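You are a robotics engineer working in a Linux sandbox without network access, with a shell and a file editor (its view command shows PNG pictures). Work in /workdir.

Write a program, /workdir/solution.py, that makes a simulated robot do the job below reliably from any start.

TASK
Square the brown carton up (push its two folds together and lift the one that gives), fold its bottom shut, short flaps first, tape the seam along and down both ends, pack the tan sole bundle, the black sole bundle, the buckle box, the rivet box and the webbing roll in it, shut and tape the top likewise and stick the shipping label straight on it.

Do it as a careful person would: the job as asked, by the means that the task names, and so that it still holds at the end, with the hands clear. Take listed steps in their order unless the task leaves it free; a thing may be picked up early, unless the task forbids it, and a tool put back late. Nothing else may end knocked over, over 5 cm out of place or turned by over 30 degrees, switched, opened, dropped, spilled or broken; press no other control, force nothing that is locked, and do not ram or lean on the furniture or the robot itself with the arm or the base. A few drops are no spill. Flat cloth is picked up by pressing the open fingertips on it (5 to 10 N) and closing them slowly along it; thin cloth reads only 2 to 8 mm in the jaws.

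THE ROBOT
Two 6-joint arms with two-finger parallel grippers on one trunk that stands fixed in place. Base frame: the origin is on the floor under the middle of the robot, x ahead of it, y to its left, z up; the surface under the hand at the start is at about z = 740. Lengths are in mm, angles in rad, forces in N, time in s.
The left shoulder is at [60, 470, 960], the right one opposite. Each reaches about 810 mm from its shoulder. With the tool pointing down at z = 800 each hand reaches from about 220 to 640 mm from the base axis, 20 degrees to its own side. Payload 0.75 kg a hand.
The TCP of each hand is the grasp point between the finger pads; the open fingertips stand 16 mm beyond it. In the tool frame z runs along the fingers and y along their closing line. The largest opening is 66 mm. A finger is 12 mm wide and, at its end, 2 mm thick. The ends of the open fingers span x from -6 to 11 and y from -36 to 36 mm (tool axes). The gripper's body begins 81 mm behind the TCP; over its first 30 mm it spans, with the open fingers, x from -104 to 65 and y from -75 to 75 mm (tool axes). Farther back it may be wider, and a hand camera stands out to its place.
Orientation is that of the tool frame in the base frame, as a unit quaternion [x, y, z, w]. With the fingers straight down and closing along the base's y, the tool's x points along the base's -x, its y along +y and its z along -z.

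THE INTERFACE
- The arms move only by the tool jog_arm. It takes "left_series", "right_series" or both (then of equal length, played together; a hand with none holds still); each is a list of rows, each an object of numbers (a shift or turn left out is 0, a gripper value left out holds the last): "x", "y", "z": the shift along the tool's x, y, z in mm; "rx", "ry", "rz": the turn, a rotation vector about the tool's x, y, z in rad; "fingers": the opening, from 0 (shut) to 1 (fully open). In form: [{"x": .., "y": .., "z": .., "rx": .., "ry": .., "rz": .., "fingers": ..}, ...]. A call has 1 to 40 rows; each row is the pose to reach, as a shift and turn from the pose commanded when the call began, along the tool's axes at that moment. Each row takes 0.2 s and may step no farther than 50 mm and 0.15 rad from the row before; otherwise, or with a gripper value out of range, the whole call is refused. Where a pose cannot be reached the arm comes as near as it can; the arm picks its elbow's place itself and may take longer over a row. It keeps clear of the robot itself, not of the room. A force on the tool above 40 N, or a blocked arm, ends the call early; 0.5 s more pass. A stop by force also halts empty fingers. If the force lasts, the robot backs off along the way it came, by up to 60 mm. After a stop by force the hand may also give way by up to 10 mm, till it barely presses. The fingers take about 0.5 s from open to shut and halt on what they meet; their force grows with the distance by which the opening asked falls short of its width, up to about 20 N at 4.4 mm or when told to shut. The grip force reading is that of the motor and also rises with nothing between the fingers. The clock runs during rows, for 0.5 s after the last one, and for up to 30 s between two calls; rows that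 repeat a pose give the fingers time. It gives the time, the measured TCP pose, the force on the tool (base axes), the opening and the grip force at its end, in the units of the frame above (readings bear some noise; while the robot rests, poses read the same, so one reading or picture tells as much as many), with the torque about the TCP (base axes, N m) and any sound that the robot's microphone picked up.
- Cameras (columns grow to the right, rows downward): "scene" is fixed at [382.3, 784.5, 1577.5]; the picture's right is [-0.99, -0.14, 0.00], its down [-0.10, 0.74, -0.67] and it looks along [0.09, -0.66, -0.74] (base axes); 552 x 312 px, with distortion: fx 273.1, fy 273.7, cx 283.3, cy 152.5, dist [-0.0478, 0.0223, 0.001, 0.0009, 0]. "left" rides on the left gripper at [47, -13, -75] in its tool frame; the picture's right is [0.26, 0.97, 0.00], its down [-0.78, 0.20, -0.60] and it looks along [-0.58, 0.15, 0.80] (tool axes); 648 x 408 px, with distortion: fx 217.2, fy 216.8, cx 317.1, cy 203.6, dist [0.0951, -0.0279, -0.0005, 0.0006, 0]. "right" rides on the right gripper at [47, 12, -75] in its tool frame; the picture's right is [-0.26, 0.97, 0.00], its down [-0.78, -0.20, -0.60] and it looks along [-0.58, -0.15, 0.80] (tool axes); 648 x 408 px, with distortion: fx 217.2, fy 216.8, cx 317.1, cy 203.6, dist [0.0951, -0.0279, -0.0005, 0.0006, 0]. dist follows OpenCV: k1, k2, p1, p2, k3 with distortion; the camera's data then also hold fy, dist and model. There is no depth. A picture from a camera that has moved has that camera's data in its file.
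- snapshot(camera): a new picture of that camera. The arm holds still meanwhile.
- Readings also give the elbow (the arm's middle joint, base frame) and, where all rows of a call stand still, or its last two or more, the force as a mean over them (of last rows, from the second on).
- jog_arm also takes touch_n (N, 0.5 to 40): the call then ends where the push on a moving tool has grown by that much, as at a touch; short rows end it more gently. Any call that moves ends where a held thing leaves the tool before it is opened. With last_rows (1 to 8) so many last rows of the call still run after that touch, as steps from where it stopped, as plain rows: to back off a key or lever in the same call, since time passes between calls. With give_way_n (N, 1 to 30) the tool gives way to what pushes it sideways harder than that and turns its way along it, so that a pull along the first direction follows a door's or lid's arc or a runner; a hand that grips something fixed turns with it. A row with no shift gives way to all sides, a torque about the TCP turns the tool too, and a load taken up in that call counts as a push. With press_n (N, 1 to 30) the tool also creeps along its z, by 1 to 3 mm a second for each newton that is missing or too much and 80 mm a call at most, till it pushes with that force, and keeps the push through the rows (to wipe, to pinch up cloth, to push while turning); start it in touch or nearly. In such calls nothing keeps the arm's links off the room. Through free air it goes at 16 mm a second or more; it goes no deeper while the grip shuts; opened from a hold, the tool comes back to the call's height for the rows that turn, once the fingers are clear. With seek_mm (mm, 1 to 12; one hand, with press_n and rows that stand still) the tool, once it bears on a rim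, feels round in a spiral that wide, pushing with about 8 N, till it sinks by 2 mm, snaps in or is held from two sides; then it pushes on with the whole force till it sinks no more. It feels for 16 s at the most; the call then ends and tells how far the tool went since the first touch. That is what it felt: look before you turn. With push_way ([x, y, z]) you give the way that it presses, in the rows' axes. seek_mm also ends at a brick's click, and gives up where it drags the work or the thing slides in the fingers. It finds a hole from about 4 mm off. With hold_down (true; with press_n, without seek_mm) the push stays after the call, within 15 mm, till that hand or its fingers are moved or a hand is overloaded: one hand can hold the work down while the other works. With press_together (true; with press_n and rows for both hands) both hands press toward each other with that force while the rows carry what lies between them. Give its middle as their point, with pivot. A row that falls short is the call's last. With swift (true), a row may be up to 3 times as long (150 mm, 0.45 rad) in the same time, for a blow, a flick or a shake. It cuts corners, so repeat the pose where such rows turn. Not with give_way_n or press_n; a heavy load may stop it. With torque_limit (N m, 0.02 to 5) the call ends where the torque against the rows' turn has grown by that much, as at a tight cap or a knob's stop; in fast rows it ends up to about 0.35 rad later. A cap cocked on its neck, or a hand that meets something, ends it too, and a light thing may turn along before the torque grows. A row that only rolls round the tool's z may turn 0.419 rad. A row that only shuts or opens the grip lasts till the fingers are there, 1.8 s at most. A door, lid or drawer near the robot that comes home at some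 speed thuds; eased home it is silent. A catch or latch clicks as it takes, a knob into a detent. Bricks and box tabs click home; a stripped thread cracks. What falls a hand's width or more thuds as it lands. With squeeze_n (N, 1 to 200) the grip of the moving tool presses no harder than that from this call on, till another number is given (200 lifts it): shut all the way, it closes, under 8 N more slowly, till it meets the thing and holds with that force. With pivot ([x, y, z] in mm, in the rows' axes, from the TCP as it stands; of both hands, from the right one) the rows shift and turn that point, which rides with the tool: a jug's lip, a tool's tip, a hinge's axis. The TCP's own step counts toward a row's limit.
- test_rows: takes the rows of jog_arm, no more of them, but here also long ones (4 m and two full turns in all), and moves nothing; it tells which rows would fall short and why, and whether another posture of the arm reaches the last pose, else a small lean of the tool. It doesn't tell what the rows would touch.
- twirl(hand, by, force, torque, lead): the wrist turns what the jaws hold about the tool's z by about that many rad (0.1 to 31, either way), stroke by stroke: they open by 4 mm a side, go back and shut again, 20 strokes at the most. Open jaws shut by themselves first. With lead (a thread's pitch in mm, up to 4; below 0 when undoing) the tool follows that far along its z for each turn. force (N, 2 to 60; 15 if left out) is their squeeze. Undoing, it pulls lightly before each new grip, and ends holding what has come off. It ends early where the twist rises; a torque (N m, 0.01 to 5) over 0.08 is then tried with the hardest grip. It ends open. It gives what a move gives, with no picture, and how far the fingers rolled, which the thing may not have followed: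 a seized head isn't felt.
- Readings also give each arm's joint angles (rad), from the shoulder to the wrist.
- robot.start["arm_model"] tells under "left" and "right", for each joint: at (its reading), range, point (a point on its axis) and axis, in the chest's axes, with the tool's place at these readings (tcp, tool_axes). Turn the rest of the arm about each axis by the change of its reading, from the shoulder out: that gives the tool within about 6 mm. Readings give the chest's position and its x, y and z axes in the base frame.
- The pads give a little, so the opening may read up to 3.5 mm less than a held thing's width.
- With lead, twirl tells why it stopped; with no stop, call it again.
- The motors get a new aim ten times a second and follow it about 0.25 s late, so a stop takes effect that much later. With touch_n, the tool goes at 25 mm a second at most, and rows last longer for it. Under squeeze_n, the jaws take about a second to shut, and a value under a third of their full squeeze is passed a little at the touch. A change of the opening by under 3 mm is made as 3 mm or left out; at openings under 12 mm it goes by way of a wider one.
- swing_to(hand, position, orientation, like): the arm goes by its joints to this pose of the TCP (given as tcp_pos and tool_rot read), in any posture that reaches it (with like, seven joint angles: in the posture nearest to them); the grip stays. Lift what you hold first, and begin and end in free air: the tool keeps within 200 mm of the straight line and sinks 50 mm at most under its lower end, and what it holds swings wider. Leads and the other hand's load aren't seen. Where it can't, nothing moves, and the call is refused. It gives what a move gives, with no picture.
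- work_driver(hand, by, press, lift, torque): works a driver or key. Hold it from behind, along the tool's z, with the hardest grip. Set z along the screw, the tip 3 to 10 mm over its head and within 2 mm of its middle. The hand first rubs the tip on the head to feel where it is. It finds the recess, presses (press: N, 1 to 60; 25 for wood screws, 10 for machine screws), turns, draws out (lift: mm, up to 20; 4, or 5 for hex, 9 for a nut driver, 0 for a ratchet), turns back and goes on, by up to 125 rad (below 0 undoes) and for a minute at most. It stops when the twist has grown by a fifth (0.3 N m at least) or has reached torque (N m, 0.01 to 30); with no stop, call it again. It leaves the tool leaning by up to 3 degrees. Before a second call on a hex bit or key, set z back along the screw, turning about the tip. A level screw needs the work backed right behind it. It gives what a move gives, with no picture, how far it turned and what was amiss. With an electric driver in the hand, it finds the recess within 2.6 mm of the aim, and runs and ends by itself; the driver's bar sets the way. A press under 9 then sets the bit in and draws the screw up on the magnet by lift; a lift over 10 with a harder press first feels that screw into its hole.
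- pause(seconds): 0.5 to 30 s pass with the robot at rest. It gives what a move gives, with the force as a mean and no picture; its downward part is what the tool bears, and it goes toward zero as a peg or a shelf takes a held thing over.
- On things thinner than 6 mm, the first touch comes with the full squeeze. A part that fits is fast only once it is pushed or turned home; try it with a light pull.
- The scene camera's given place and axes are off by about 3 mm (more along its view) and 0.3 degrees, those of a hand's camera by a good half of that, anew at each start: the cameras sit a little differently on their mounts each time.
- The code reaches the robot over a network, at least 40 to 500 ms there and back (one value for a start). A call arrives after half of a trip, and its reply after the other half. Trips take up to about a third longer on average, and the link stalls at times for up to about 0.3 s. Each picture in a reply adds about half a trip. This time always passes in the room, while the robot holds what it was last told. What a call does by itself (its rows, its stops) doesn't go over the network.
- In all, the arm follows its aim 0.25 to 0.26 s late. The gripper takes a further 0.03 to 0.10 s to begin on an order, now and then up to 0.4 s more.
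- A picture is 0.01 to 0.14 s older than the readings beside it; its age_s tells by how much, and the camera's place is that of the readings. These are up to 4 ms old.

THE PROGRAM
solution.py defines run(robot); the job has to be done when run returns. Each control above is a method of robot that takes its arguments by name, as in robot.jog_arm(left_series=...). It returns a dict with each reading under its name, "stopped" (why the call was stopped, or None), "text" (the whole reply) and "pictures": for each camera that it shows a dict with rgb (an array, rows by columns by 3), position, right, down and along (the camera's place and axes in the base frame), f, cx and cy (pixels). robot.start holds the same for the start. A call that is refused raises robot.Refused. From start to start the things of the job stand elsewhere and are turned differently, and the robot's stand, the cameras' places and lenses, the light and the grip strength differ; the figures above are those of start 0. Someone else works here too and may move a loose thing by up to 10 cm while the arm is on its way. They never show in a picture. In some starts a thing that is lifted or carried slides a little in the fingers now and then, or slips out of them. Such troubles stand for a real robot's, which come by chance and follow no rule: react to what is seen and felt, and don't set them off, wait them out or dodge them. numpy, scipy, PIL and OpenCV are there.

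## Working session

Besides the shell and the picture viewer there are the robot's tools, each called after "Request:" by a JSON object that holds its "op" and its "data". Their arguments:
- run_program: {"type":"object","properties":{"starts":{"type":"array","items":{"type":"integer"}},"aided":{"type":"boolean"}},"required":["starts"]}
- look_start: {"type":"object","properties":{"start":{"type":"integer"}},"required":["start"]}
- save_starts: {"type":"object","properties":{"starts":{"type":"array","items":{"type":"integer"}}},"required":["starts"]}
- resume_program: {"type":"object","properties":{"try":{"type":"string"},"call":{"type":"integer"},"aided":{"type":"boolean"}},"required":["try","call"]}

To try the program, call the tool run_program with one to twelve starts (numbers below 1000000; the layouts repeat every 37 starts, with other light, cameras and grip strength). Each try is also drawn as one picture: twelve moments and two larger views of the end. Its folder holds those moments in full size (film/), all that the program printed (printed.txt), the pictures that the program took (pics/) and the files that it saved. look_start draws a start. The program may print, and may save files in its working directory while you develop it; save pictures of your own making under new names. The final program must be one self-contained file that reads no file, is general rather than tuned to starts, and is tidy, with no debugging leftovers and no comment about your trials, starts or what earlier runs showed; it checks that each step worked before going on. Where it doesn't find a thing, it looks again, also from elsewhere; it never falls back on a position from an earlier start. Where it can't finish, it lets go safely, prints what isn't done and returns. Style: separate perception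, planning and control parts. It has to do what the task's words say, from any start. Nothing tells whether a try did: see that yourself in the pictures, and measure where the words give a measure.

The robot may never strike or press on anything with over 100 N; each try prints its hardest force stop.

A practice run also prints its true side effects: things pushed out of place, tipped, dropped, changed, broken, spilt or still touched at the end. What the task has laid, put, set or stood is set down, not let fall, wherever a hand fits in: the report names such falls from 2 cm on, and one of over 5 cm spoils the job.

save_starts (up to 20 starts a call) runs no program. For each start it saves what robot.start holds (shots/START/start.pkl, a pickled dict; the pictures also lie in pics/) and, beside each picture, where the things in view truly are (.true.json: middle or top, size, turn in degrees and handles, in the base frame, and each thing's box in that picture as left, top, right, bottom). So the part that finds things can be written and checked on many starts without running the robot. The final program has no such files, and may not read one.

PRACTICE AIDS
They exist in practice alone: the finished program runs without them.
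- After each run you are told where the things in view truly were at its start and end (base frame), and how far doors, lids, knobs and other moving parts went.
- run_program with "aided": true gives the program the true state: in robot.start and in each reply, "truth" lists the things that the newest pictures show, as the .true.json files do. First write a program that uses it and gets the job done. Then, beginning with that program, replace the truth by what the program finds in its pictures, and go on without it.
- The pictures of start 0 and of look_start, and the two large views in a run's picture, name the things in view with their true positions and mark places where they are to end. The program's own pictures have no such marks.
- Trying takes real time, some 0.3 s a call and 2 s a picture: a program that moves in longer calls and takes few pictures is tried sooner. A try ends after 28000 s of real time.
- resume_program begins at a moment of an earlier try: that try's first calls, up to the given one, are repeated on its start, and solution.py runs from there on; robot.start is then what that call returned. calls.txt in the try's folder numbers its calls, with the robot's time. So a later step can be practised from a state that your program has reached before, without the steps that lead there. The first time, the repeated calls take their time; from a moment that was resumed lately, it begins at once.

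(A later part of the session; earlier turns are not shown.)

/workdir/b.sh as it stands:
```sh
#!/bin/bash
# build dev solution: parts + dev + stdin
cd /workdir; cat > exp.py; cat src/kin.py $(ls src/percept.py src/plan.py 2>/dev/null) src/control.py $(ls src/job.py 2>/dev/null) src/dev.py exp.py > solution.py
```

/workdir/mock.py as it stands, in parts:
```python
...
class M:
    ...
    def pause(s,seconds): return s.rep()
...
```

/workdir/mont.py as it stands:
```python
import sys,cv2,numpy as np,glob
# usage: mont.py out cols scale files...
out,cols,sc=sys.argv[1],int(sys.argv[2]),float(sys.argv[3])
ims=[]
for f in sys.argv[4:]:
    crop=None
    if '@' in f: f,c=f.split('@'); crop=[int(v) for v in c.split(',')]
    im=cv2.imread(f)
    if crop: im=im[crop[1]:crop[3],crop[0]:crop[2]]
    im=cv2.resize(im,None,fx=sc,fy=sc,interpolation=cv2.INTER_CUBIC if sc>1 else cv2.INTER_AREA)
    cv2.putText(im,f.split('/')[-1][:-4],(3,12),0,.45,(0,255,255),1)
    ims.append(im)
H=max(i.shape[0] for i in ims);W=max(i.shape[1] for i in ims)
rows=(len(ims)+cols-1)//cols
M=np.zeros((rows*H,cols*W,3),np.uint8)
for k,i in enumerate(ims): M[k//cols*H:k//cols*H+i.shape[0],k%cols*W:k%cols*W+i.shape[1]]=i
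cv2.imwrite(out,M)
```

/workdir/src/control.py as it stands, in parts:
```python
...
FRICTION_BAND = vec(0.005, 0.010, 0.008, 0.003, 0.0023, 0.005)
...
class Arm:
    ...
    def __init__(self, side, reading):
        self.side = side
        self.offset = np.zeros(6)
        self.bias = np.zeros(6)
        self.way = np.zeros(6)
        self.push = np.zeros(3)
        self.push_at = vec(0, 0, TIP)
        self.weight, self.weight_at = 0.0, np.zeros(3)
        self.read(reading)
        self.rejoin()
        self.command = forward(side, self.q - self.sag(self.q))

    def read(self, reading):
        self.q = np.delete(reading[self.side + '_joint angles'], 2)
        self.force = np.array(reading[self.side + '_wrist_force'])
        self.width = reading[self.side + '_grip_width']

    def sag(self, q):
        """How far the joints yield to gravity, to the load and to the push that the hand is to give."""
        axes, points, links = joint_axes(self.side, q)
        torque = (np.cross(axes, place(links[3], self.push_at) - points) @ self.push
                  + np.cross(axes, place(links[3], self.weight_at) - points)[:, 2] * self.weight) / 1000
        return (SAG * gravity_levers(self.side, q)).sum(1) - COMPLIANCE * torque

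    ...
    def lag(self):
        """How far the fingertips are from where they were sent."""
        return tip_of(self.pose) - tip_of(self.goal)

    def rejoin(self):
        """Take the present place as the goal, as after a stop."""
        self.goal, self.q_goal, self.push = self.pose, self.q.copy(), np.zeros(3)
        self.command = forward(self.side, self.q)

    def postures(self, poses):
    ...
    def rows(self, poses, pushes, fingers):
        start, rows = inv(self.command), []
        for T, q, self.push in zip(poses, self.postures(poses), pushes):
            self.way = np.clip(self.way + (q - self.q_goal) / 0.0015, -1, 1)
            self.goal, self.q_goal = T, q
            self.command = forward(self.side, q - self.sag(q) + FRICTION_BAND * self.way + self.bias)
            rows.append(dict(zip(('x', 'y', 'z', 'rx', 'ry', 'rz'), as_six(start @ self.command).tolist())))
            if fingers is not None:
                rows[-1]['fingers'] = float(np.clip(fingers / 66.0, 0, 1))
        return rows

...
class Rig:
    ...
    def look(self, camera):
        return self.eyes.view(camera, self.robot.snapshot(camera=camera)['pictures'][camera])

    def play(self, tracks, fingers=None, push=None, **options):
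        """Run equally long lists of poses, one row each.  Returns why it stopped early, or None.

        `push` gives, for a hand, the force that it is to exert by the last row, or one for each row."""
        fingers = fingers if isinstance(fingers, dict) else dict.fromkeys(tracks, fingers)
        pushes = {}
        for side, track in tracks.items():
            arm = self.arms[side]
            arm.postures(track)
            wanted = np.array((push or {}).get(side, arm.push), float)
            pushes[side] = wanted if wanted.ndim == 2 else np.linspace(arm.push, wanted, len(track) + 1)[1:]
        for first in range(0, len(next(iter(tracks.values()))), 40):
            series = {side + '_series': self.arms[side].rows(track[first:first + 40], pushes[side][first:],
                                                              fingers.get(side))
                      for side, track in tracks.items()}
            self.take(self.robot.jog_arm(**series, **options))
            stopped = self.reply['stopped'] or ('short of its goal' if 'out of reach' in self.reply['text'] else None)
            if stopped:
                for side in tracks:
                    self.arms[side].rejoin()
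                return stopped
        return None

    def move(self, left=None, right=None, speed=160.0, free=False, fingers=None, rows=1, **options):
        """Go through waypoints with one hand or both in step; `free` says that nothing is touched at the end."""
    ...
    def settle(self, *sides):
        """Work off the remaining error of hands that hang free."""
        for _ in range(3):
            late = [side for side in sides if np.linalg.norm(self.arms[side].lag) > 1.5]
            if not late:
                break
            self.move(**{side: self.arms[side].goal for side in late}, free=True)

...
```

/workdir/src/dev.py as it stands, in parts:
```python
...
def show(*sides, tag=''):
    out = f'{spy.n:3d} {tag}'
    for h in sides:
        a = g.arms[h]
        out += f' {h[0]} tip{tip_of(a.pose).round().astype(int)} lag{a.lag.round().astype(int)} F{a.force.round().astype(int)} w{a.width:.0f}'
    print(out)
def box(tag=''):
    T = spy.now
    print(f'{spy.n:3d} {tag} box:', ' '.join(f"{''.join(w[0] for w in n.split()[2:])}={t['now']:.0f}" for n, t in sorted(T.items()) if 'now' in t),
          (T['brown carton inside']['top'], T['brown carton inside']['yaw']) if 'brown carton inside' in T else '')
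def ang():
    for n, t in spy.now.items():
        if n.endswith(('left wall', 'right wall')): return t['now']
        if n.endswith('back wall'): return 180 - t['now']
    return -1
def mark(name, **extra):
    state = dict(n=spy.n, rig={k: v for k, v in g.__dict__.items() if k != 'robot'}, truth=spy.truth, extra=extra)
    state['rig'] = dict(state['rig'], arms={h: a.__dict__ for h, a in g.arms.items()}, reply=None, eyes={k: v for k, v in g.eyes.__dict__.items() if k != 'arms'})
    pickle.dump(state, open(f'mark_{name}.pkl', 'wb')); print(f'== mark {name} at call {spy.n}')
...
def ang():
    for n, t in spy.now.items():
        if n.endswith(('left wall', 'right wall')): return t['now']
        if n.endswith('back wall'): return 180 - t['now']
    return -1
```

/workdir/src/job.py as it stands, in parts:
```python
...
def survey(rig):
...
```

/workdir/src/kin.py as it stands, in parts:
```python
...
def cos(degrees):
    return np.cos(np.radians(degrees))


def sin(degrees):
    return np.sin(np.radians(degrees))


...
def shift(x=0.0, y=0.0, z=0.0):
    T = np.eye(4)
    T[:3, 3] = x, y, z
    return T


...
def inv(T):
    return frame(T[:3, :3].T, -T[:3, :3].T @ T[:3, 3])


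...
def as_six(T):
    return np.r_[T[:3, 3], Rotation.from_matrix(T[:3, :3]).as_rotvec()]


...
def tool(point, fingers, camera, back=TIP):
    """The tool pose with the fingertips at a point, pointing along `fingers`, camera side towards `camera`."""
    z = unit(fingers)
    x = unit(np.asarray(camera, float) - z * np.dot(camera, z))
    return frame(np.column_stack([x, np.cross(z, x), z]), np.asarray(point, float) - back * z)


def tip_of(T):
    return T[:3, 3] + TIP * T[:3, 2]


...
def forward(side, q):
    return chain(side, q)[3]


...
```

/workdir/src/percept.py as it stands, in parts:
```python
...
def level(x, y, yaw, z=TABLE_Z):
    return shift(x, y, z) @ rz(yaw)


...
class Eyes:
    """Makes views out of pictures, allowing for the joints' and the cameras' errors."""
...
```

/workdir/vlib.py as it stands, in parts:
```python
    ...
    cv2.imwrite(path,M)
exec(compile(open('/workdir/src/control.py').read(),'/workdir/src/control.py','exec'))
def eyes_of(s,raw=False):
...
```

```bash
cd /workdir && python3 mont.py v/a.png 2 1 runs/018_start1/p029_left.png@0,0,648,260 runs/018_start1/p031_left.png@0,0,648,260 runs/018_start1/p033_left.png@0,0,648,260 runs/018_start1/p044_left.png@0,0,648,260
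```

```text
(no output)
```

View /workdir/v/a.png

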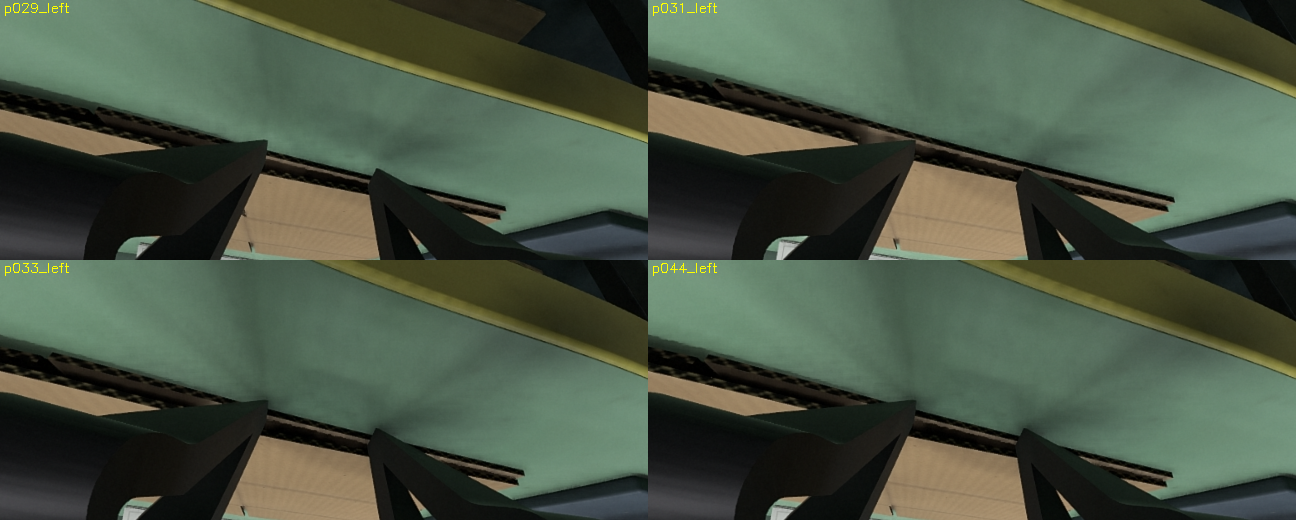

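```bash
cd /workdir && ./b.sh <<'E'
RESUME=('018_start1','cal')
def main():
    C=level(*S['flat'])@shift(y=80)
    def Lp(x,z,t=40): return C@tool((x,-25,z+1.3),(sin(t),0,-cos(t)),(0,1,0))
    def Rf(y,z,t=25,w=50):
        T=tool((-20,y,z+1),(0,sin(t),-cos(t)),(-1,0,0)); return C@T@shift(y=np.sign(T[2,1])*w/2)
    g.move(Lp(-145,100),Rf(-283,100),fingers={'left':0,'right':50},free=True)
    g.move(Lp(-145,14),Rf(-283,22),free=True); g.settle('left','right')
    g.move(Lp(-138,6),Rf(-277,2),speed=20,free=True); show('left','right'); box(); g.look('left')
    g.move(Lp(-123,6),speed=20); show('left','right'); box()
    g.move(Lp(-123,3.5),rows=4,push={'left':(0,0,-12)}); show('left','right'); box(); g.look('left')
    g.move(right=Rf(-264,1.5),speed=20); show('left','right'); box(); g.look('right')
    mark('pinned',**S)
    def at(a,t=25,**k):
        g.move(right=Rf(-110-154*cos(a),155*sin(a),t),speed=30); show('left','right',tag=f'{a} ang {ang()}')
    for a in (3,6,10,15,20,30,40,50): at(a)
    box(); g.look('scene'); g.look('left'); mark('a50',C=C)
    g.move(right=shift(y=-25)@R.goal,speed=20); box()
    g.move(right=shift(y=-40,z=10)@R.goal,speed=20); box()
    spy.pause(seconds=5); box(); g.look('scene')
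E
python3 mock.py 1 | grep -i -E "trouble|row"
```

```text
(no output)
```

Request:
{"op": "resume_program", "data": {"try": "runs/018_start1", "call": 25, "aided": true}}

```text
start 1: the program ran to its end; ended at 83 s after 23 calls; force stops 0; side effects: carton left bottom is still touched; picture: runs/019_start1/film.png
truly, at the start (base frame, mm): tan sole bundle middle [405.0, -250.0, 768.0], turned -87.0 degrees; brown carton inside top [395.0, 100.0, 823.0], turned -90.0 degrees; black sole bundle middle [405.0, -340.0, 768.0], turned -87.0 degrees; buckle box middle [560.0, -242.0, 767.0], turned -94.0 degrees; rivet box middle [560.0, -320.0, 765.0], turned -94.0 degrees; webbing roll middle [545.0, -403.0, 761.0], turned -90.0 degrees; shipping label middle [525.0, 460.0, 824.0], turned -90.0 degrees; brown carton right bottom flap middle [353.0, -90.0, 745.0], turned to -0.0 degrees (shut 90.0, open 0.0); brown carton back bottom flap middle [349.0, -60.0, 751.0], turned to 0.0 degrees (shut 90.0, open 0.0); brown carton back wall middle [440.0, -60.0, 751.0], turned to 178.0 degrees (shut 90.0, open 0.0); sample board middle [470.0, -325.0, 744.0], turned -90.0 degrees; brown carton left bottom flap middle [353.0, 130.0, 748.0], turned to 0.0 degrees (shut 90.0, open 0.0); brown carton front bottom flap middle [349.0, 100.0, 742.0], turned to 0.0 degrees (shut 90.0, open 0.0); brown carton back top flap middle [531.0, -60.0, 751.0], turned to 0.0 degrees (shut 90.0, open 0.0); brown carton left wall middle [440.0, 130.0, 748.0], turned to 2.0 degrees (shut 90.0, open 0.0); brown carton left top flap middle [527.0, 130.0, 748.0], turned to 0.0 degrees (shut 90.0, open 0.0)
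truly, at the end (base frame, mm): brown carton middle [440.0, 100.0, 742.0], turned -90.0 degrees; tan sole bundle middle [405.0, -250.0, 768.0], turned -87.0 degrees; brown carton inside top [396.0, 100.0, 824.0], turned -90.0 degrees; black sole bundle middle [405.0, -340.0, 768.0], turned -87.0 degrees; buckle box middle [560.0, -242.0, 767.0], turned -94.0 degrees; rivet box middle [560.0, -320.0, 765.0], turned -94.0 degrees; webbing roll middle [545.0, -403.0, 761.0], turned -90.0 degrees; shipping label middle [525.0, 460.0, 824.0], turned -90.0 degrees; brown carton front bottom flap middle [349.0, 100.0, 742.0], turned to -0.0 degrees (shut 90.0, open 0.0); brown carton left bottom flap middle [353.0, 130.0, 748.0], turned to 0.5 degrees (shut 90.0, open 0.0); brown carton back bottom flap middle [349.0, -60.0, 751.0], turned to 0.0 degrees (shut 90.0, open 0.0); brown carton left wall middle [440.0, 130.0, 749.0], turned to 2.0 degrees (shut 90.0, open 0.0); brown carton right bottom flap middle [353.0, -90.0, 745.0], turned to -0.0 degrees (shut 90.0, open 0.0); brown carton back wall middle [440.0, -60.0, 751.0], turned to 178.0 degrees (shut 90.0, open 0.0); brown carton back top flap middle [532.0, -60.0, 751.0], turned to 0.0 degrees (shut 90.0, open 0.0); brown carton front top flap middle [532.0, 100.0, 742.0], turned to -0.0 degrees (shut 90.0, open 0.0)
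truly, parts that move: brown carton right bottom flap turns from 90 (shut) to 0 (open) degrees: -0 at the start, -0 to -0 on the way, -0 at the end; brown carton back bottom flap turns from 90 (shut) to 0 (open) degrees: 0 at the start, 0 to 0 on the way, 0 at the end; brown carton back wall turns from 90 (shut) to 0 (open) degrees: 178 at the start, 178 to 178 on the way, 178 at the end; brown carton left bottom flap turns from 90 (shut) to 0 (open) degrees: 0 at the start, 0 to 0.5 on the way, 0.5 at the end; brown carton front bottom flap turns from 90 (shut) to 0 (open) degrees: 0 at the start, 0 to 0 on the way, -0 at the end; brown carton back top flap turns from 90 (shut) to 0 (open) degrees: 0 at the start, 0 to 0 on the way, 0 at the end; brown carton left wall turns from 90 (shut) to 0 (open) degrees: 2 at the start, 2 to 2 on the way, 2 at the end; brown carton left top flap turns from 90 (shut) to 0 (open) degrees: 0 at the start, 0 to 0 on the way, 0 at the end
   !!27 left hand out of reach, approached as far as the arm can: row 2 (row 2: the arm would meet the robot's body; short by 27.0 mm and 0.0 rad)
   !!28 left hand out of reach, approached as far as the arm can: row 5 (row 5: the arm would meet the robot's body; short by 6.0 mm and 0.0 rad)
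 28  l tip[296  70 804] lag[0 0 0] F[0 3 3] w0 r tip[ 421 -154  789] lag[0 0 0] F[-4 -3  1] w50
 28  box: bbf=0 btf=0 bw=178 fbf=0 lbf=0 ltf=0 lw=2 rbf=-0 ([395.0, 100.0, 823.0], -90.0)
 30  l tip[321  71 754] lag[ 3 -5  7] F[-1  4  3] w0 r tip[ 421 -152  789] lag[0 1 0] F[-2 -1  1] w50
 30  box: bbf=0 btf=0 bw=178 fbf=0 lbf=0 lw=2 rbf=-0 ([395.0, 100.0, 823.0], -90.0)
 31  l tip[321  71 751] lag[ 3 -5  6] F[-3  6 15] w0 r tip[ 421 -152  789] lag[0 1 0] F[-2  0 -1] w50
 31  box: bbf=0 btf=0 bw=178 fbf=-0 lbf=0 lw=2 rbf=-0 ([395.0, 100.0, 824.0], -90.0)
 33  l tip[321  71 751] lag[ 3 -5  6] F[-4  5 15] w0 r tip[ 428 -132  765] lag[ 8  9 12] F[-4 -5  5] w50
 33  box: bbf=0 btf=0 bw=178 fbf=-0 lbf=0 lw=2 rbf=-0 ([395.0, 100.0, 824.0], -90.0)
== mark pinned at call 34
 35 3 ang 2.0 l tip[321  71 751] lag[ 3 -5  6] F[-5  6 16] w0 r tip[ 426 -132  767] lag[5 8 7] F[ 1  0 -3] w50
 36 6 ang 2.0 l tip[321  72 751] lag[ 3 -5  6] F[-4  5 15] w0 r tip[ 426 -131  775] lag[6 8 8] F[ 1 -1 -4] w50
 37 10 ang 2.0 l tip[321  72 751] lag[ 3 -5  6] F[-4  4 16] w0 r tip[ 426 -130  785] lag[5 8 7] F[ 0 -1 -3] w50
 38 15 ang 2.0 l tip[321  72 751] lag[ 3 -5  6] F[-4  4 16] w0 r tip[ 425 -128  799] lag[4 7 7] F[ 1 -1 -2] w50
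 39 20 ang 2.0 l tip[321  72 751] lag[ 3 -5  6] F[-4  4 16] w0 r tip[ 425 -124  813] lag[4 7 9] F[ 0  0 -3] w50
 40 30 ang 2.0 l tip[321  72 751] lag[ 3 -5  6] F[-4  4 16] w0 r tip[ 424 -113  836] lag[4 6 7] F[ 0  0 -2] w50
 41 40 ang 2.0 l tip[321  72 751] lag[ 3 -5  6] F[-4  4 15] w0 r tip[423 -98 860] lag[3 6 8] F[-1 -1 -3] w50
 42 50 ang 2.0 l tip[321  72 751] lag[ 3 -5  6] F[-4  3 15] w0 r tip[423 -79 880] lag[ 3  6 10] F[-5 -4  0] w50
 42  box: bbf=0 btf=0 bw=178 fbf=-0 ftf=0 lbf=0 ltf=0 lw=2 ([396.0, 100.0, 824.0], -90.0)
== mark a50 at call 44
 45  box: bbf=0 btf=0 bw=178 fbf=-0 ftf=0 lbf=0 ltf=0 lw=2 ([396.0, 100.0, 824.0], -90.0)
 46  box: bbf=0 btf=0 bw=178 fbf=-0 ftf=-0 lbf=0 ltf=0 lw=2 ([396.0, 100.0, 824.0], -90.0)
 47  box: bbf=0 btf=0 bw=178 fbf=-0 ftf=-0 lbf=0 ltf=0 lw=2 ([396.0, 100.0, 824.0], -90.0)
```

```bash
cd /workdir && ./b.sh <<'E'
RESUME=('018_start1','cal')
def main():
    def test(T,via=None):
        rows=[dict(zip(('x','y','z','rx','ry','rz'),as_six(inv(L.command)@t).tolist())) for t in (via or [])+[T]]
        return spy.r.test_rows(left_series=rows)['text']
    print(test(tool((150,200,760),(0,0,-1),(-1,0,0)),[tool((150,200,950),(0,0,-1),(-1,0,0))])[-700:])
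    def free(T): return 'body' not in test(T,[shift(z=950-tip_of(T)[2])@T])
    def lowest(f,lo,hi):
        if free(f(lo)): return lo
        for _ in range(7):
            m=(lo+hi)/2
            if free(f(m)): hi=m
            else: lo=m
        return hi
    print('tip z over platform',lowest(lambda z:tool((60,150,z),(0,0,-1),(-1,0,0)),740,940))
    for name,f in (('down cam-x',lambda x:tool((x,150,744),(0,0,-1),(-1,0,0))),('down cam+y',lambda x:tool((x,150,744),(0,0,-1),(0,1,0))),
        ('25 cam+y',lambda x:tool((x,100,744),(sin(25),0,-cos(25)),(0,1,0))),('40 cam+y',lambda x:tool((x,100,744),(sin(40),0,-cos(40)),(0,1,0))),
        ('40 cam+y z800',lambda x:tool((x,100,800),(sin(40),0,-cos(40)),(0,1,0))),('40 cam-x',lambda x:tool((x,100,744),(sin(40),0,-cos(40)),(-1,0,0))),
        ('tip in z800',lambda x:tool((x,100,800),(-sin(45),0,-cos(45)),(0,1,0)))):
        print(name,lowest(f,120,420))
E
```

```text
(no output)
```

Request:
{"op": "resume_program", "data": {"try": "runs/018_start1", "call": 25, "aided": true}}

```text
start 1: the program ran to its end; ended at 56 s after 65 calls; force stops 0; side effects: none; picture: runs/020_start1/film.png
truly, at the start (base frame, mm): tan sole bundle middle [405.0, -250.0, 768.0], turned -87.0 degrees; brown carton inside top [395.0, 100.0, 823.0], turned -90.0 degrees; black sole bundle middle [405.0, -340.0, 768.0], turned -87.0 degrees; buckle box middle [560.0, -242.0, 767.0], turned -94.0 degrees; rivet box middle [560.0, -320.0, 765.0], turned -94.0 degrees; webbing roll middle [545.0, -403.0, 761.0], turned -90.0 degrees; shipping label middle [525.0, 460.0, 824.0], turned -90.0 degrees; brown carton right bottom flap middle [353.0, -90.0, 745.0], turned to -0.0 degrees (shut 90.0, open 0.0); brown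 carton back bottom flap middle [349.0, -60.0, 751.0], turned to 0.0 degrees (shut 90.0, open 0.0); brown carton back wall middle [440.0, -60.0, 751.0], turned to 178.0 degrees (shut 90.0, open 0.0); sample board middle [470.0, -325.0, 744.0], turned -90.0 degrees; brown carton left bottom flap middle [353.0, 130.0, 748.0], turned to 0.0 degrees (shut 90.0, open 0.0); brown carton front bottom flap middle [349.0, 100.0, 742.0], turned to 0.0 degrees (shut 90.0, open 0.0); brown carton back top flap middle [531.0, -60.0, 751.0], turned to 0.0 degrees (shut 90.0, open 0.0); brown carton left wall middle [440.0, 130.0, 748.0], turned to 2.0 degrees (shut 90.0, open 0.0); brown carton left top flap middle [527.0, 130.0, 748.0], turned to 0.0 degrees (shut 90.0, open 0.0)
truly, at the end (base frame, mm): brown carton middle [440.0, 100.0, 742.0], turned -90.0 degrees; tan sole bundle middle [405.0, -250.0, 768.0], turned -87.0 degrees; brown carton inside top [395.0, 100.0, 823.0], turned -90.0 degrees; black sole bundle middle [405.0, -340.0, 768.0], turned -87.0 degrees; buckle box middle [560.0, -242.0, 767.0], turned -94.0 degrees; rivet box middle [560.0, -320.0, 765.0], turned -94.0 degrees; webbing roll middle [545.0, -403.0, 761.0], turned -90.0 degrees; shipping label middle [525.0, 460.0, 824.0], turned -90.0 degrees; red tape gun middle [453.0, 311.0, 778.0], turned 0.0 degrees; sample board middle [470.0, -325.0, 744.0], turned -90.0 degrees; tape and label board middle [460.0, 385.0, 744.0], turned -90.0 degrees; brown carton left bottom flap middle [353.0, 130.0, 748.0], turned to 0.0 degrees (shut 90.0, open 0.0); brown carton left wall middle [440.0, 130.0, 748.0], turned to 2.0 degrees (shut 90.0, open 0.0); label feeder middle [551.0, 460.0, 786.0], turned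 -90.0 degrees; brown carton front bottom flap middle [349.0, 100.0, 742.0], turned to 0.0 degrees (shut 90.0, open 0.0); brown carton right bottom flap middle [353.0, -90.0, 745.0], turned to -0.0 degrees (shut 90.0, open 0.0)
truly, parts that move: brown carton right bottom flap turns from 90 (shut) to 0 (open) degrees: -0 at the start, -0 to -0 on the way, -0 at the end; brown carton back bottom flap turns from 90 (shut) to 0 (open) degrees: 0 at the start, 0 to 0 on the way, 0 at the end; brown carton back wall turns from 90 (shut) to 0 (open) degrees: 178 at the start, 178 to 178 on the way, 178 at the end; brown carton left bottom flap turns from 90 (shut) to 0 (open) degrees: 0 at the start, 0 to 0 on the way, 0 at the end; brown carton front bottom flap turns from 90 (shut) to 0 (open) degrees: 0 at the start, 0 to 0 on the way, 0 at the end; brown carton back top flap turns from 90 (shut) to 0 (open) degrees: 0 at the start, 0 to 0 on the way, 0 at the end; brown carton left wall turns from 90 (shut) to 0 (open) degrees: 2 at the start, 2 to 2 on the way, 2 at the end; brown carton left top flap turns from 90 (shut) to 0 (open) degrees: 0 at the start, 0 to 0 on the way, 0 at the end
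left hand would fall short: row 2 (row 2: the arm would meet the robot's body; short by 79.0 mm and 0.0 rad; no clear posture reaches the last pose from here)
tip z over platform 836.875
down cam-x 237.1875
down cam+y 253.59375
25 cam+y 295.78125
40 cam+y 309.84375
40 cam+y z800 305.15625
40 cam-x 293.4375
tip in z800 204.375
```

```bash
cd /workdir
python3 - <<'E'
s=open('/workdir/src/control.py').read()
s=s.replace('''    def rejoin(self):
        """Take the present place as the goal, as after a stop."""
        self.goal, self.q_goal, self.push = self.pose, self.q.copy(), np.zeros(3)
        self.command = forward(self.side, self.q)
''','''    def rejoin(self, commanded_here=False):
        """Take the present place as the goal, as after a stop."""
        self.goal, self.q_goal = self.pose, self.q.copy()
        self.command = forward(self.side, self.q if commanded_here else self.aim(self.q))
        self.push = np.zeros(3)

    def aim(self, q):
        """The joint command that brings the readings to q."""
        return q - self.sag(q) + FRICTION_BAND * self.way + self.bias
''')
s=s.replace("        self.rejoin()\n        self.command = forward(side, self.q - self.sag(self.q))\n","        self.rejoin()\n")
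s=s.replace("forward(self.side, q - self.sag(q) + FRICTION_BAND * self.way + self.bias)\n            rows","forward(self.side, self.aim(q))\n            rows")
s=s.replace("self.arms[side].rejoin()","self.arms[side].rejoin('now the measured one' in self.reply['text'])")
open('/workdir/src/control.py','w').write(s)
E
./b.sh <<'E'
RESUME=('018_start1','cal')
def main():
    C=level(*S['flat'])@shift(y=80)
    def Lp(x,z,t=5): return C@tool((x-6*cos(t),0,z),(sin(t),0,-cos(t)),(-1,0,0))
    def Rf(y,z,t=25,w=50):
        T=tool((-20,y,z+1),(0,sin(t),-cos(t)),(-1,0,0)); return C@T@shift(y=np.sign(T[2,1])*w/2)
    g.move(Lp(-145,100),Rf(-283,100),fingers={'left':56,'right':50},free=True)
    g.move(Lp(-145,14),Rf(-283,22),free=True); g.settle('left','right')
    g.move(Lp(-138,7),Rf(-277,2),speed=20,free=True); show('left','right'); box()
    g.move(Lp(-123,7),speed=20); show('left','right'); box()
    g.move(Lp(-123,3.5),rows=4,push={'left':(0,0,-12)}); show('left','right'); box(); g.look('left')
    g.move(right=Rf(-264,1.5),speed=20); show('left','right'); box(); g.look('right')
    mark('pinned',**S)
    def at(a,t=25,**k):
        g.move(right=Rf(-110-154*cos(a),155*sin(a),t),speed=30); show('left','right',tag=f'{a} ang {ang()}')
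    for a in (3,6,10,15,20,30,40): at(a)
    box(); g.look('scene'); g.look('left'); mark('a40',C=C)
    g.move(right=shift(y=-25)@R.goal,speed=20); box()
    g.move(right=shift(y=-40,z=10)@R.goal,speed=20); box()
    spy.pause(seconds=5); box(); g.look('scene')
E
python3 mock.py 1 | grep -i -E "trouble|row"
```

```text
(no output)
```

Request:
{"op": "resume_program", "data": {"try": "runs/018_start1", "call": 25, "aided": true}}

```text
start 1: the program ran to its end; ended at 76 s after 21 calls; force stops 0; side effects: none; picture: runs/021_start1/film.png
truly, at the start (base frame, mm): tan sole bundle middle [405.0, -250.0, 768.0], turned -87.0 degrees; brown carton inside top [395.0, 100.0, 823.0], turned -90.0 degrees; black sole bundle middle [405.0, -340.0, 768.0], turned -87.0 degrees; buckle box middle [560.0, -242.0, 767.0], turned -94.0 degrees; rivet box middle [560.0, -320.0, 765.0], turned -94.0 degrees; webbing roll middle [545.0, -403.0, 761.0], turned -90.0 degrees; shipping label middle [525.0, 460.0, 824.0], turned -90.0 degrees; brown carton right bottom flap middle [353.0, -90.0, 745.0], turned to -0.0 degrees (shut 90.0, open 0.0); brown carton back bottom flap middle [349.0, -60.0, 751.0], turned to 0.0 degrees (shut 90.0, open 0.0); brown carton back wall middle [440.0, -60.0, 751.0], turned to 178.0 degrees (shut 90.0, open 0.0); sample board middle [470.0, -325.0, 744.0], turned -90.0 degrees; brown carton left bottom flap middle [353.0, 130.0, 748.0], turned to 0.0 degrees (shut 90.0, open 0.0); brown carton front bottom flap middle [349.0, 100.0, 742.0], turned to 0.0 degrees (shut 90.0, open 0.0); brown carton back top flap middle [531.0, -60.0, 751.0], turned to 0.0 degrees (shut 90.0, open 0.0); brown carton left wall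 middle [440.0, 130.0, 748.0], turned to 2.0 degrees (shut 90.0, open 0.0); brown carton left top flap middle [527.0, 130.0, 748.0], turned to 0.0 degrees (shut 90.0, open 0.0)
truly, at the end (base frame, mm): brown carton middle [450.0, 116.0, 742.0], turned -88.0 degrees; tan sole bundle middle [405.0, -250.0, 768.0], turned -87.0 degrees; brown carton inside top [405.0, 115.0, 823.0], turned -88.0 degrees; black sole bundle middle [405.0, -340.0, 768.0], turned -87.0 degrees; buckle box middle [560.0, -242.0, 767.0], turned -94.0 degrees; rivet box middle [560.0, -320.0, 765.0], turned -94.0 degrees; webbing roll middle [545.0, -403.0, 761.0], turned -90.0 degrees; shipping label middle [525.0, 460.0, 824.0], turned -90.0 degrees; brown carton front bottom flap middle [358.0, 114.0, 742.0], turned to 0.6 degrees (shut 90.0, open 0.0); brown carton left bottom flap middle [362.0, 144.0, 749.0], turned to -1.0 degrees (shut 90.0, open 0.0); brown carton left wall middle [449.0, 147.0, 748.0], turned to 2.0 degrees (shut 90.0, open 0.0); brown carton back bottom flap middle [363.0, -46.0, 751.0], turned to -0.1 degrees (shut 90.0, open 0.0); brown carton right wall middle [455.0, -74.0, 745.0], turned to 2.0 degrees (shut 90.0, open 0.0); brown carton right bottom flap middle [368.0, -76.0, 745.0], turned to 0.0 degrees (shut 90.0, open 0.0); brown carton back wall middle [454.0, -43.0, 751.0], turned to 178.0 degrees (shut 90.0, open 0.0); sample board middle [470.0, -325.0, 744.0], turned -90.0 degrees
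truly, parts that move: brown carton right bottom flap turns from 90 (shut) to 0 (open) degrees: -0 at the start, -0 to -0 on the way, 0 at the end; brown carton back bottom flap turns from 90 (shut) to 0 (open) degrees: 0 at the start, -0.1 to 0 on the way, -0.1 at the end; brown carton back wall turns from 90 (shut) to 0 (open) degrees: 178 at the start, 178 to 178 on the way, 178 at the end; brown carton left bottom flap turns from 90 (shut) to 0 (open) degrees: 0 at the start, -1 to 0.9 on the way, -1 at the end; brown carton front bottom flap turns from 90 (shut) to 0 (open) degrees: 0 at the start, -0.6 to 0.6 on the way, 0.6 at the end; brown carton back top flap turns from 90 (shut) to 0 (open) degrees: 0 at the start, -0.2 to 0 on the way, -0.2 at the end; brown carton left wall turns from 90 (shut) to 0 (open) degrees: 2 at the start, 2 to 2 on the way, 2 at the end; brown carton left top flap turns from 90 (shut) to 0 (open) degrees: 0 at the start, 0 to 0 on the way, 0 at the end
 28  l tip[297 101 747] lag[1 0 0] F[-2  4  1] w56 r tip[ 421 -150  756] lag[1 3 2] F[-4 -2  3] w50
 28  box: bbf=0 btf=0 bw=178 fbf=0 lbf=0 lw=2 rbf=-0 rw=2 ([395.0, 100.0, 823.0], -90.0)
 29  l tip[310 101 747] lag[-2 -1  0] F[-3  4  2] w56 r tip[ 421 -150  755] lag[1 3 1] F[-3 -1  2] w50
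 29  box: bbf=0 btf=0 bw=178 fbf=0 lbf=0 lw=2 rbf=-0 rw=2 ([396.0, 100.0, 823.0], -90.0)
 30  l tip[309 101 742] lag[-3 -1 -1] F[-6  5 14] w56 r tip[ 421 -150  755] lag[1 3 1] F[-2 -1  2] w50
 30  box: bbf=0 btf=0 bw=178 fbf=-0 lbf=0 lw=2 rbf=-0 rw=2 ([397.0, 100.0, 824.0], -90.0)
 32  l tip[310 100 743] lag[-1 -1 -1] F[-5  5 15] w55 r tip[ 422 -145  751] lag[ 1 -4 -2] F[-5 -5  3] w50
 32  box: bbf=0 btf=0 bw=178 fbf=-0 lbf=0 lw=2 rbf=-0 rw=2 ([397.0, 100.0, 824.0], -90.0)
== mark pinned at call 33
 34 3 ang 2.0 l tip[310 101 742] lag[-1 -1 -1] F[-5  6 14] w55 r tip[ 421 -145  753] lag[ 0 -5 -7] F[ 2 -2 -4] w50
 35 6 ang 2.0 l tip[309 100 742] lag[-3 -1 -1] F[-6  6 13] w55 r tip[ 421 -144  760] lag[ 1 -5 -7] F[ 2 -1 -6] w50
 36 10 ang 2.0 l tip[308 100 742] lag[-4 -1 -1] F[-5  6 14] w55 r tip[ 420 -145  769] lag[ 0 -7 -9] F[ 0 -2 -6] w50
 37 15 ang 2.0 l tip[308  99 743] lag[-3 -2 -1] F[-5  3 15] w55 r tip[ 422 -144  784] lag[ 2 -9 -8] F[ 1 -3 -5] w50
 38 20 ang 2.0 l tip[309 101 740] lag[-3  0 -3] F[-4  5 15] w56 r tip[ 423 -141  797] lag[  3 -10  -8] F[ 1 -4 -4] w50
 39 30 ang 2.0 l tip[309 101 740] lag[-3  0 -4] F[-3  3 11] w56 r tip[ 420 -121  824] lag[-1 -2 -5] F[ 1  0 -3] w50
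 40 40 ang 2.0 l tip[308 100 740] lag[-4 -1 -4] F[-4  4 11] w56 r tip[ 421 -106  848] lag[ 1 -2 -4] F[ 0  0 -3] w50
 40  box: bbf=-0 btf=-0 bw=178 fbf=1 lbf=-1 lw=2 rbf=0 rtf=0 rw=2 
== mark a40 at call 42
 43  box: bbf=-0 btf=-0 bw=178 fbf=1 lbf=-1 lw=2 rbf=0 rtf=0 rw=2 ([405.0, 115.0, 823.0], -88.0)
 44  box: bbf=-0 bw=178 fbf=1 lbf=-1 lw=2 rbf=0 rtf=0 rw=2 ([405.0, 115.0, 823.0], -88.0)
 45  box: bbf=-0 bw=178 fbf=1 lbf=-1 lw=2 rbf=0 rtf=0 rw=2 ([405.0, 115.0, 823.0], -88.0)
```

```bash
cd /workdir && ls runs/021_start1 runs/021_start1/film | tr '\n' ' '; python3 mont.py v/a.png 2 1 runs/021_start1/p031_left.png@0,0,648,300 runs/021_start1/p033_right.png@0,0,648,300 runs/021_start1/p042_left.png@0,0,648,300 runs/021_start1/p041_scene.png
```

```text
runs/021_start1: calls.txt film film.png log.pkl mark_a40.pkl mark_pinned.pkl p000_scene.png p031_left.png p033_right.png p041_scene.png p042_left.png p046_scene.png pics printed.txt solution.py  runs/021_start1/film: 00_44s.png 01_44s.png 02_50s.png 03_50s.png 04_56s.png 05_63s.png 06_65s.png 07_70s.png 08_76s.png 09_76s.png 10_76s.png 11_76s.png 
```

View /workdir/v/a.png

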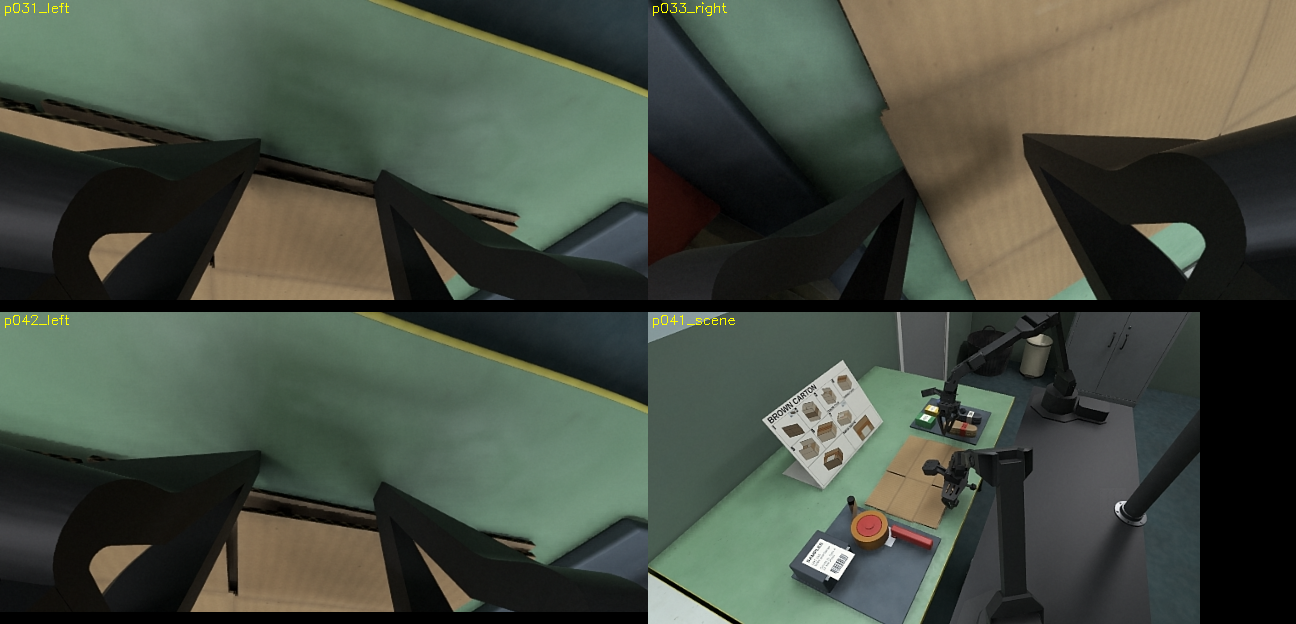

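```bash
cd /workdir && ./b.sh <<'E'
RESUME=('018_start1','cal')
def main():
    C=level(*S['flat'])@shift(y=80)
    def P(s,y,z,t=15,w=66,x=-20):
        T=tool((x,y,z),(0,-s*sin(t),-cos(t)),(-1,0,0)); return C@T@shift(y=np.sign(T[2,1])*w/2)
    hl,hr=3,8.5
    g.move(P(1,125,100),P(-1,-283,100),fingers=66,free=True)
    g.move(P(1,125,20),P(-1,-283,22),free=True); g.settle('left','right')
    g.move(P(1,118,hl),P(-1,-278,hr),speed=20,free=True); g.settle('left','right'); show('left','right')
    g.move(P(1,110,hl),P(-1,-270,hr),speed=10); show('left','right'); box(); g.look('right'); g.look('left')
    def at(a,f,**k):
        y1=110-100*(1-cos(a)); y2=y1-220-160*cos(a)
        g.move(P(1,y1,hl,np.interp(a,(50,80),(15,42))),P(-1,y2,hr+160*(sin(a)-sin(2))),speed=20,push={'left':(0,-f,0),'right':(0,f,0)},**k)
        show('left','right',tag=f'{a} {f} ang {ang()}')
    at(2,6,rows=3); at(2,12,rows=3); g.look('right'); at(3,12,rows=3); at(5,12,rows=3); g.look('right')
    for f in (14,16,18,20,23,26):
        at(5,f,rows=3)
        if ang()>3 or abs(R.lag[1])>10: break
    g.look('right'); g.look('left')
    if ang()<3: return
    at(10,15); at(15,12); at(22,10); at(30,8); at(40,8); box(); mark('a40',C=C)
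    g.move(right=shift(y=-25)@R.goal,speed=20,push={'left':(0,0,0),'right':(0,0,0)}); box()
    g.move(right=shift(y=-40,z=10)@R.goal,speed=20); box()
    spy.pause(seconds=5); box(); g.look('scene')
E
python3 mock.py 1 | grep -i -E "trouble|row"
```

```text
(no output)
```

Request:
{"op": "resume_program", "data": {"try": "runs/018_start1", "call": 25, "aided": true}}

```text
start 1: the program ran to its end; ended at 86 s after 31 calls; force stops 0; side effects: carton left is still touched; picture: runs/022_start1/film.png
truly, at the start (base frame, mm): tan sole bundle middle [405.0, -250.0, 768.0], turned -87.0 degrees; brown carton inside top [395.0, 100.0, 823.0], turned -90.0 degrees; black sole bundle middle [405.0, -340.0, 768.0], turned -87.0 degrees; buckle box middle [560.0, -242.0, 767.0], turned -94.0 degrees; rivet box middle [560.0, -320.0, 765.0], turned -94.0 degrees; webbing roll middle [545.0, -403.0, 761.0], turned -90.0 degrees; shipping label middle [525.0, 460.0, 824.0], turned -90.0 degrees; brown carton right bottom flap middle [353.0, -90.0, 745.0], turned to -0.0 degrees (shut 90.0, open 0.0); brown carton back bottom flap middle [349.0, -60.0, 751.0], turned to 0.0 degrees (shut 90.0, open 0.0); brown carton back wall middle [440.0, -60.0, 751.0], turned to 178.0 degrees (shut 90.0, open 0.0); sample board middle [470.0, -325.0, 744.0], turned -90.0 degrees; brown carton left bottom flap middle [353.0, 130.0, 748.0], turned to 0.0 degrees (shut 90.0, open 0.0); brown carton front bottom flap middle [349.0, 100.0, 742.0], turned to 0.0 degrees (shut 90.0, open 0.0); brown carton back top flap middle [531.0, -60.0, 751.0], turned to 0.0 degrees (shut 90.0, open 0.0); brown carton left wall middle [440.0, 130.0, 748.0], turned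 to 2.0 degrees (shut 90.0, open 0.0); brown carton left top flap middle [527.0, 130.0, 748.0], turned to 0.0 degrees (shut 90.0, open 0.0)
truly, at the end (base frame, mm): brown carton middle [440.0, 69.0, 742.0], turned -90.0 degrees; tan sole bundle middle [405.0, -250.0, 768.0], turned -87.0 degrees; black sole bundle middle [405.0, -340.0, 768.0], turned -87.0 degrees; buckle box middle [560.0, -242.0, 767.0], turned -94.0 degrees; rivet box middle [560.0, -320.0, 765.0], turned -94.0 degrees; webbing roll middle [545.0, -403.0, 761.0], turned -90.0 degrees; shipping label middle [525.0, 460.0, 824.0], turned -90.0 degrees; brown carton left wall middle [440.0, 99.0, 748.0], turned to 2.0 degrees (shut 90.0, open 0.0); brown carton left bottom flap middle [353.0, 99.0, 748.0], turned to 0.1 degrees (shut 90.0, open 0.0); brown carton front bottom flap middle [348.0, 69.0, 742.0], turned to 0.0 degrees (shut 90.0, open 0.0); brown carton left top flap middle [527.0, 98.0, 748.0], turned to 0.1 degrees (shut 90.0, open 0.0); brown carton front top flap middle [531.0, 68.0, 742.0], turned to 0.0 degrees (shut 90.0, open 0.0); brown carton right bottom flap middle [351.0, -121.0, 745.0], turned to -0.1 degrees (shut 90.0, open 0.0); brown carton back wall middle [439.0, -91.0, 751.0], turned to 178.0 degrees (shut 90.0, open 0.0); red tape gun middle [453.0, 311.0, 778.0], turned 0.0 degrees; brown carton back bottom flap middle [348.0, -91.0, 751.0], turned to 0.4 degrees (shut 90.0, open 0.0)
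truly, parts that move: brown carton right bottom flap turns from 90 (shut) to 0 (open) degrees: -0 at the start, -0.1 to -0 on the way, -0.1 at the end; brown carton back bottom flap turns from 90 (shut) to 0 (open) degrees: 0 at the start, 0 to 0.5 on the way, 0.4 at the end; brown carton back wall turns from 90 (shut) to 0 (open) degrees: 178 at the start, 171.6 to 178 on the way, 178 at the end; brown carton left bottom flap turns from 90 (shut) to 0 (open) degrees: 0 at the start, 0 to 0.1 on the way, 0.1 at the end; brown carton front bottom flap turns from 90 (shut) to 0 (open) degrees: 0 at the start, 0 to 0 on the way, 0 at the end; brown carton back top flap turns from 90 (shut) to 0 (open) degrees: 0 at the start, 0 to 0.5 on the way, 0.5 at the end; brown carton left wall turns from 90 (shut) to 0 (open) degrees: 2 at the start, 2 to 8.4 on the way, 2 at the end; brown carton left top flap turns from 90 (shut) to 0 (open) degrees: 0 at the start, 0 to 0.1 on the way, 0.1 at the end
 34  l tip[421 186 752] lag[ 0 -1  0] F[1 1 1] w66 r tip[ 421 -144  756] lag[ 0  1 -1] F[3 0 0] w66
 35  l tip[416 184 748] lag[-5  5 -4] F[-4  3  1] w66 r tip[ 417 -141  757] lag[-4 -4  0] F[-3 -3  1] w66
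 35  box: bbf=0 bw=178 fbf=0 lbf=0 ltf=0 lw=2 rbf=-0 rw=2 ([395.0, 100.0, 823.0], -90.0)
 38 2 6 ang 2.0 l tip[415 178 749] lag[-5 -1 -3] F[0 6 4] w66 r tip[ 413 -137  756] lag[-8  0 -1] F[-3 -8  2] w66
 39 2 12 ang 2.0 l tip[415 179 749] lag[-6 -1 -3] F[ 0 10  3] w66 r tip[ 414 -136  757] lag[-6  1  0] F[ -1 -12   1] w66
 41 3 12 ang 2.0 l tip[415 179 749] lag[-5  0 -3] F[-2 10  4] w66 r tip[ 413 -136  757] lag[-7  1 -3] F[ 1 -9 -3] w66
 42 5 12 ang 2.1 l tip[415 179 749] lag[-5  0 -3] F[ 0 10  4] w66 r tip[ 414 -137  761] lag[-6  0 -4] F[  1 -10  -3] w66
 44 5 14 ang 2.3 l tip[415 179 749] lag[-5  0 -2] F[-2 13  3] w66 r tip[ 414 -137  762] lag[-7  0 -4] F[  1 -11  -3] w66
 45 5 16 ang 4.0 l tip[415 178 749] lag[-5 -1 -2] F[-2 15  3] w66 r tip[ 414 -137  762] lag[-7  0 -4] F[  2 -12  -3] w66
 48 10 15 ang 8.4 l tip[415 178 749] lag[-5  0 -2] F[-1 13  2] w66 r tip[ 414 -136  775] lag[-7  1 -4] F[  0 -12  -2] w66
 49 15 12 ang 6.9 l tip[415 178 749] lag[-5  2 -2] F[-3 12  3] w66 r tip[ 414 -135  789] lag[-7  0 -4] F[  0 -11  -3] w66
 50 22 10 ang 2.0 l tip[416 177 749] lag[-5  5 -3] F[-5 11  3] w66 r tip[ 415 -135  806] lag[-6 -2 -5] F[ 0 -8 -3] w66
 51 30 8 ang 2.0 l tip[419 173 752] lag[-2  8  0] F[-6 14  8] w66 r tip[ 415 -135  823] lag[-5 -6 -8] F[  0 -10  -4] w66
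 52 40 8 ang 2.0 l tip[425 169 756] lag[ 5 13  5] F[-7 18 14] w64 r tip[ 420 -135  846] lag[  0 -12  -8] F[  1 -12  -4] w66
 52  box: bbf=0 btf=0 bw=178 fbf=0 ftf=0 lbf=0 ltf=0 lw=2 
== mark a40 at call 52
 53  box: bbf=0 btf=0 bw=178 fbf=0 ftf=-0 lbf=0 ltf=0 lw=2 ([396.0, 71.0, 824.0], -90.0)
 54  box: bbf=0 bw=178 fbf=0 ftf=0 lbf=0 ltf=0 lw=2 ([395.0, 69.0, 823.0], -90.0)
 55  box: bbf=0 bw=178 fbf=0 ftf=0 lbf=0 ltf=0 lw=2 ([395.0, 69.0, 823.0], -90.0)
```

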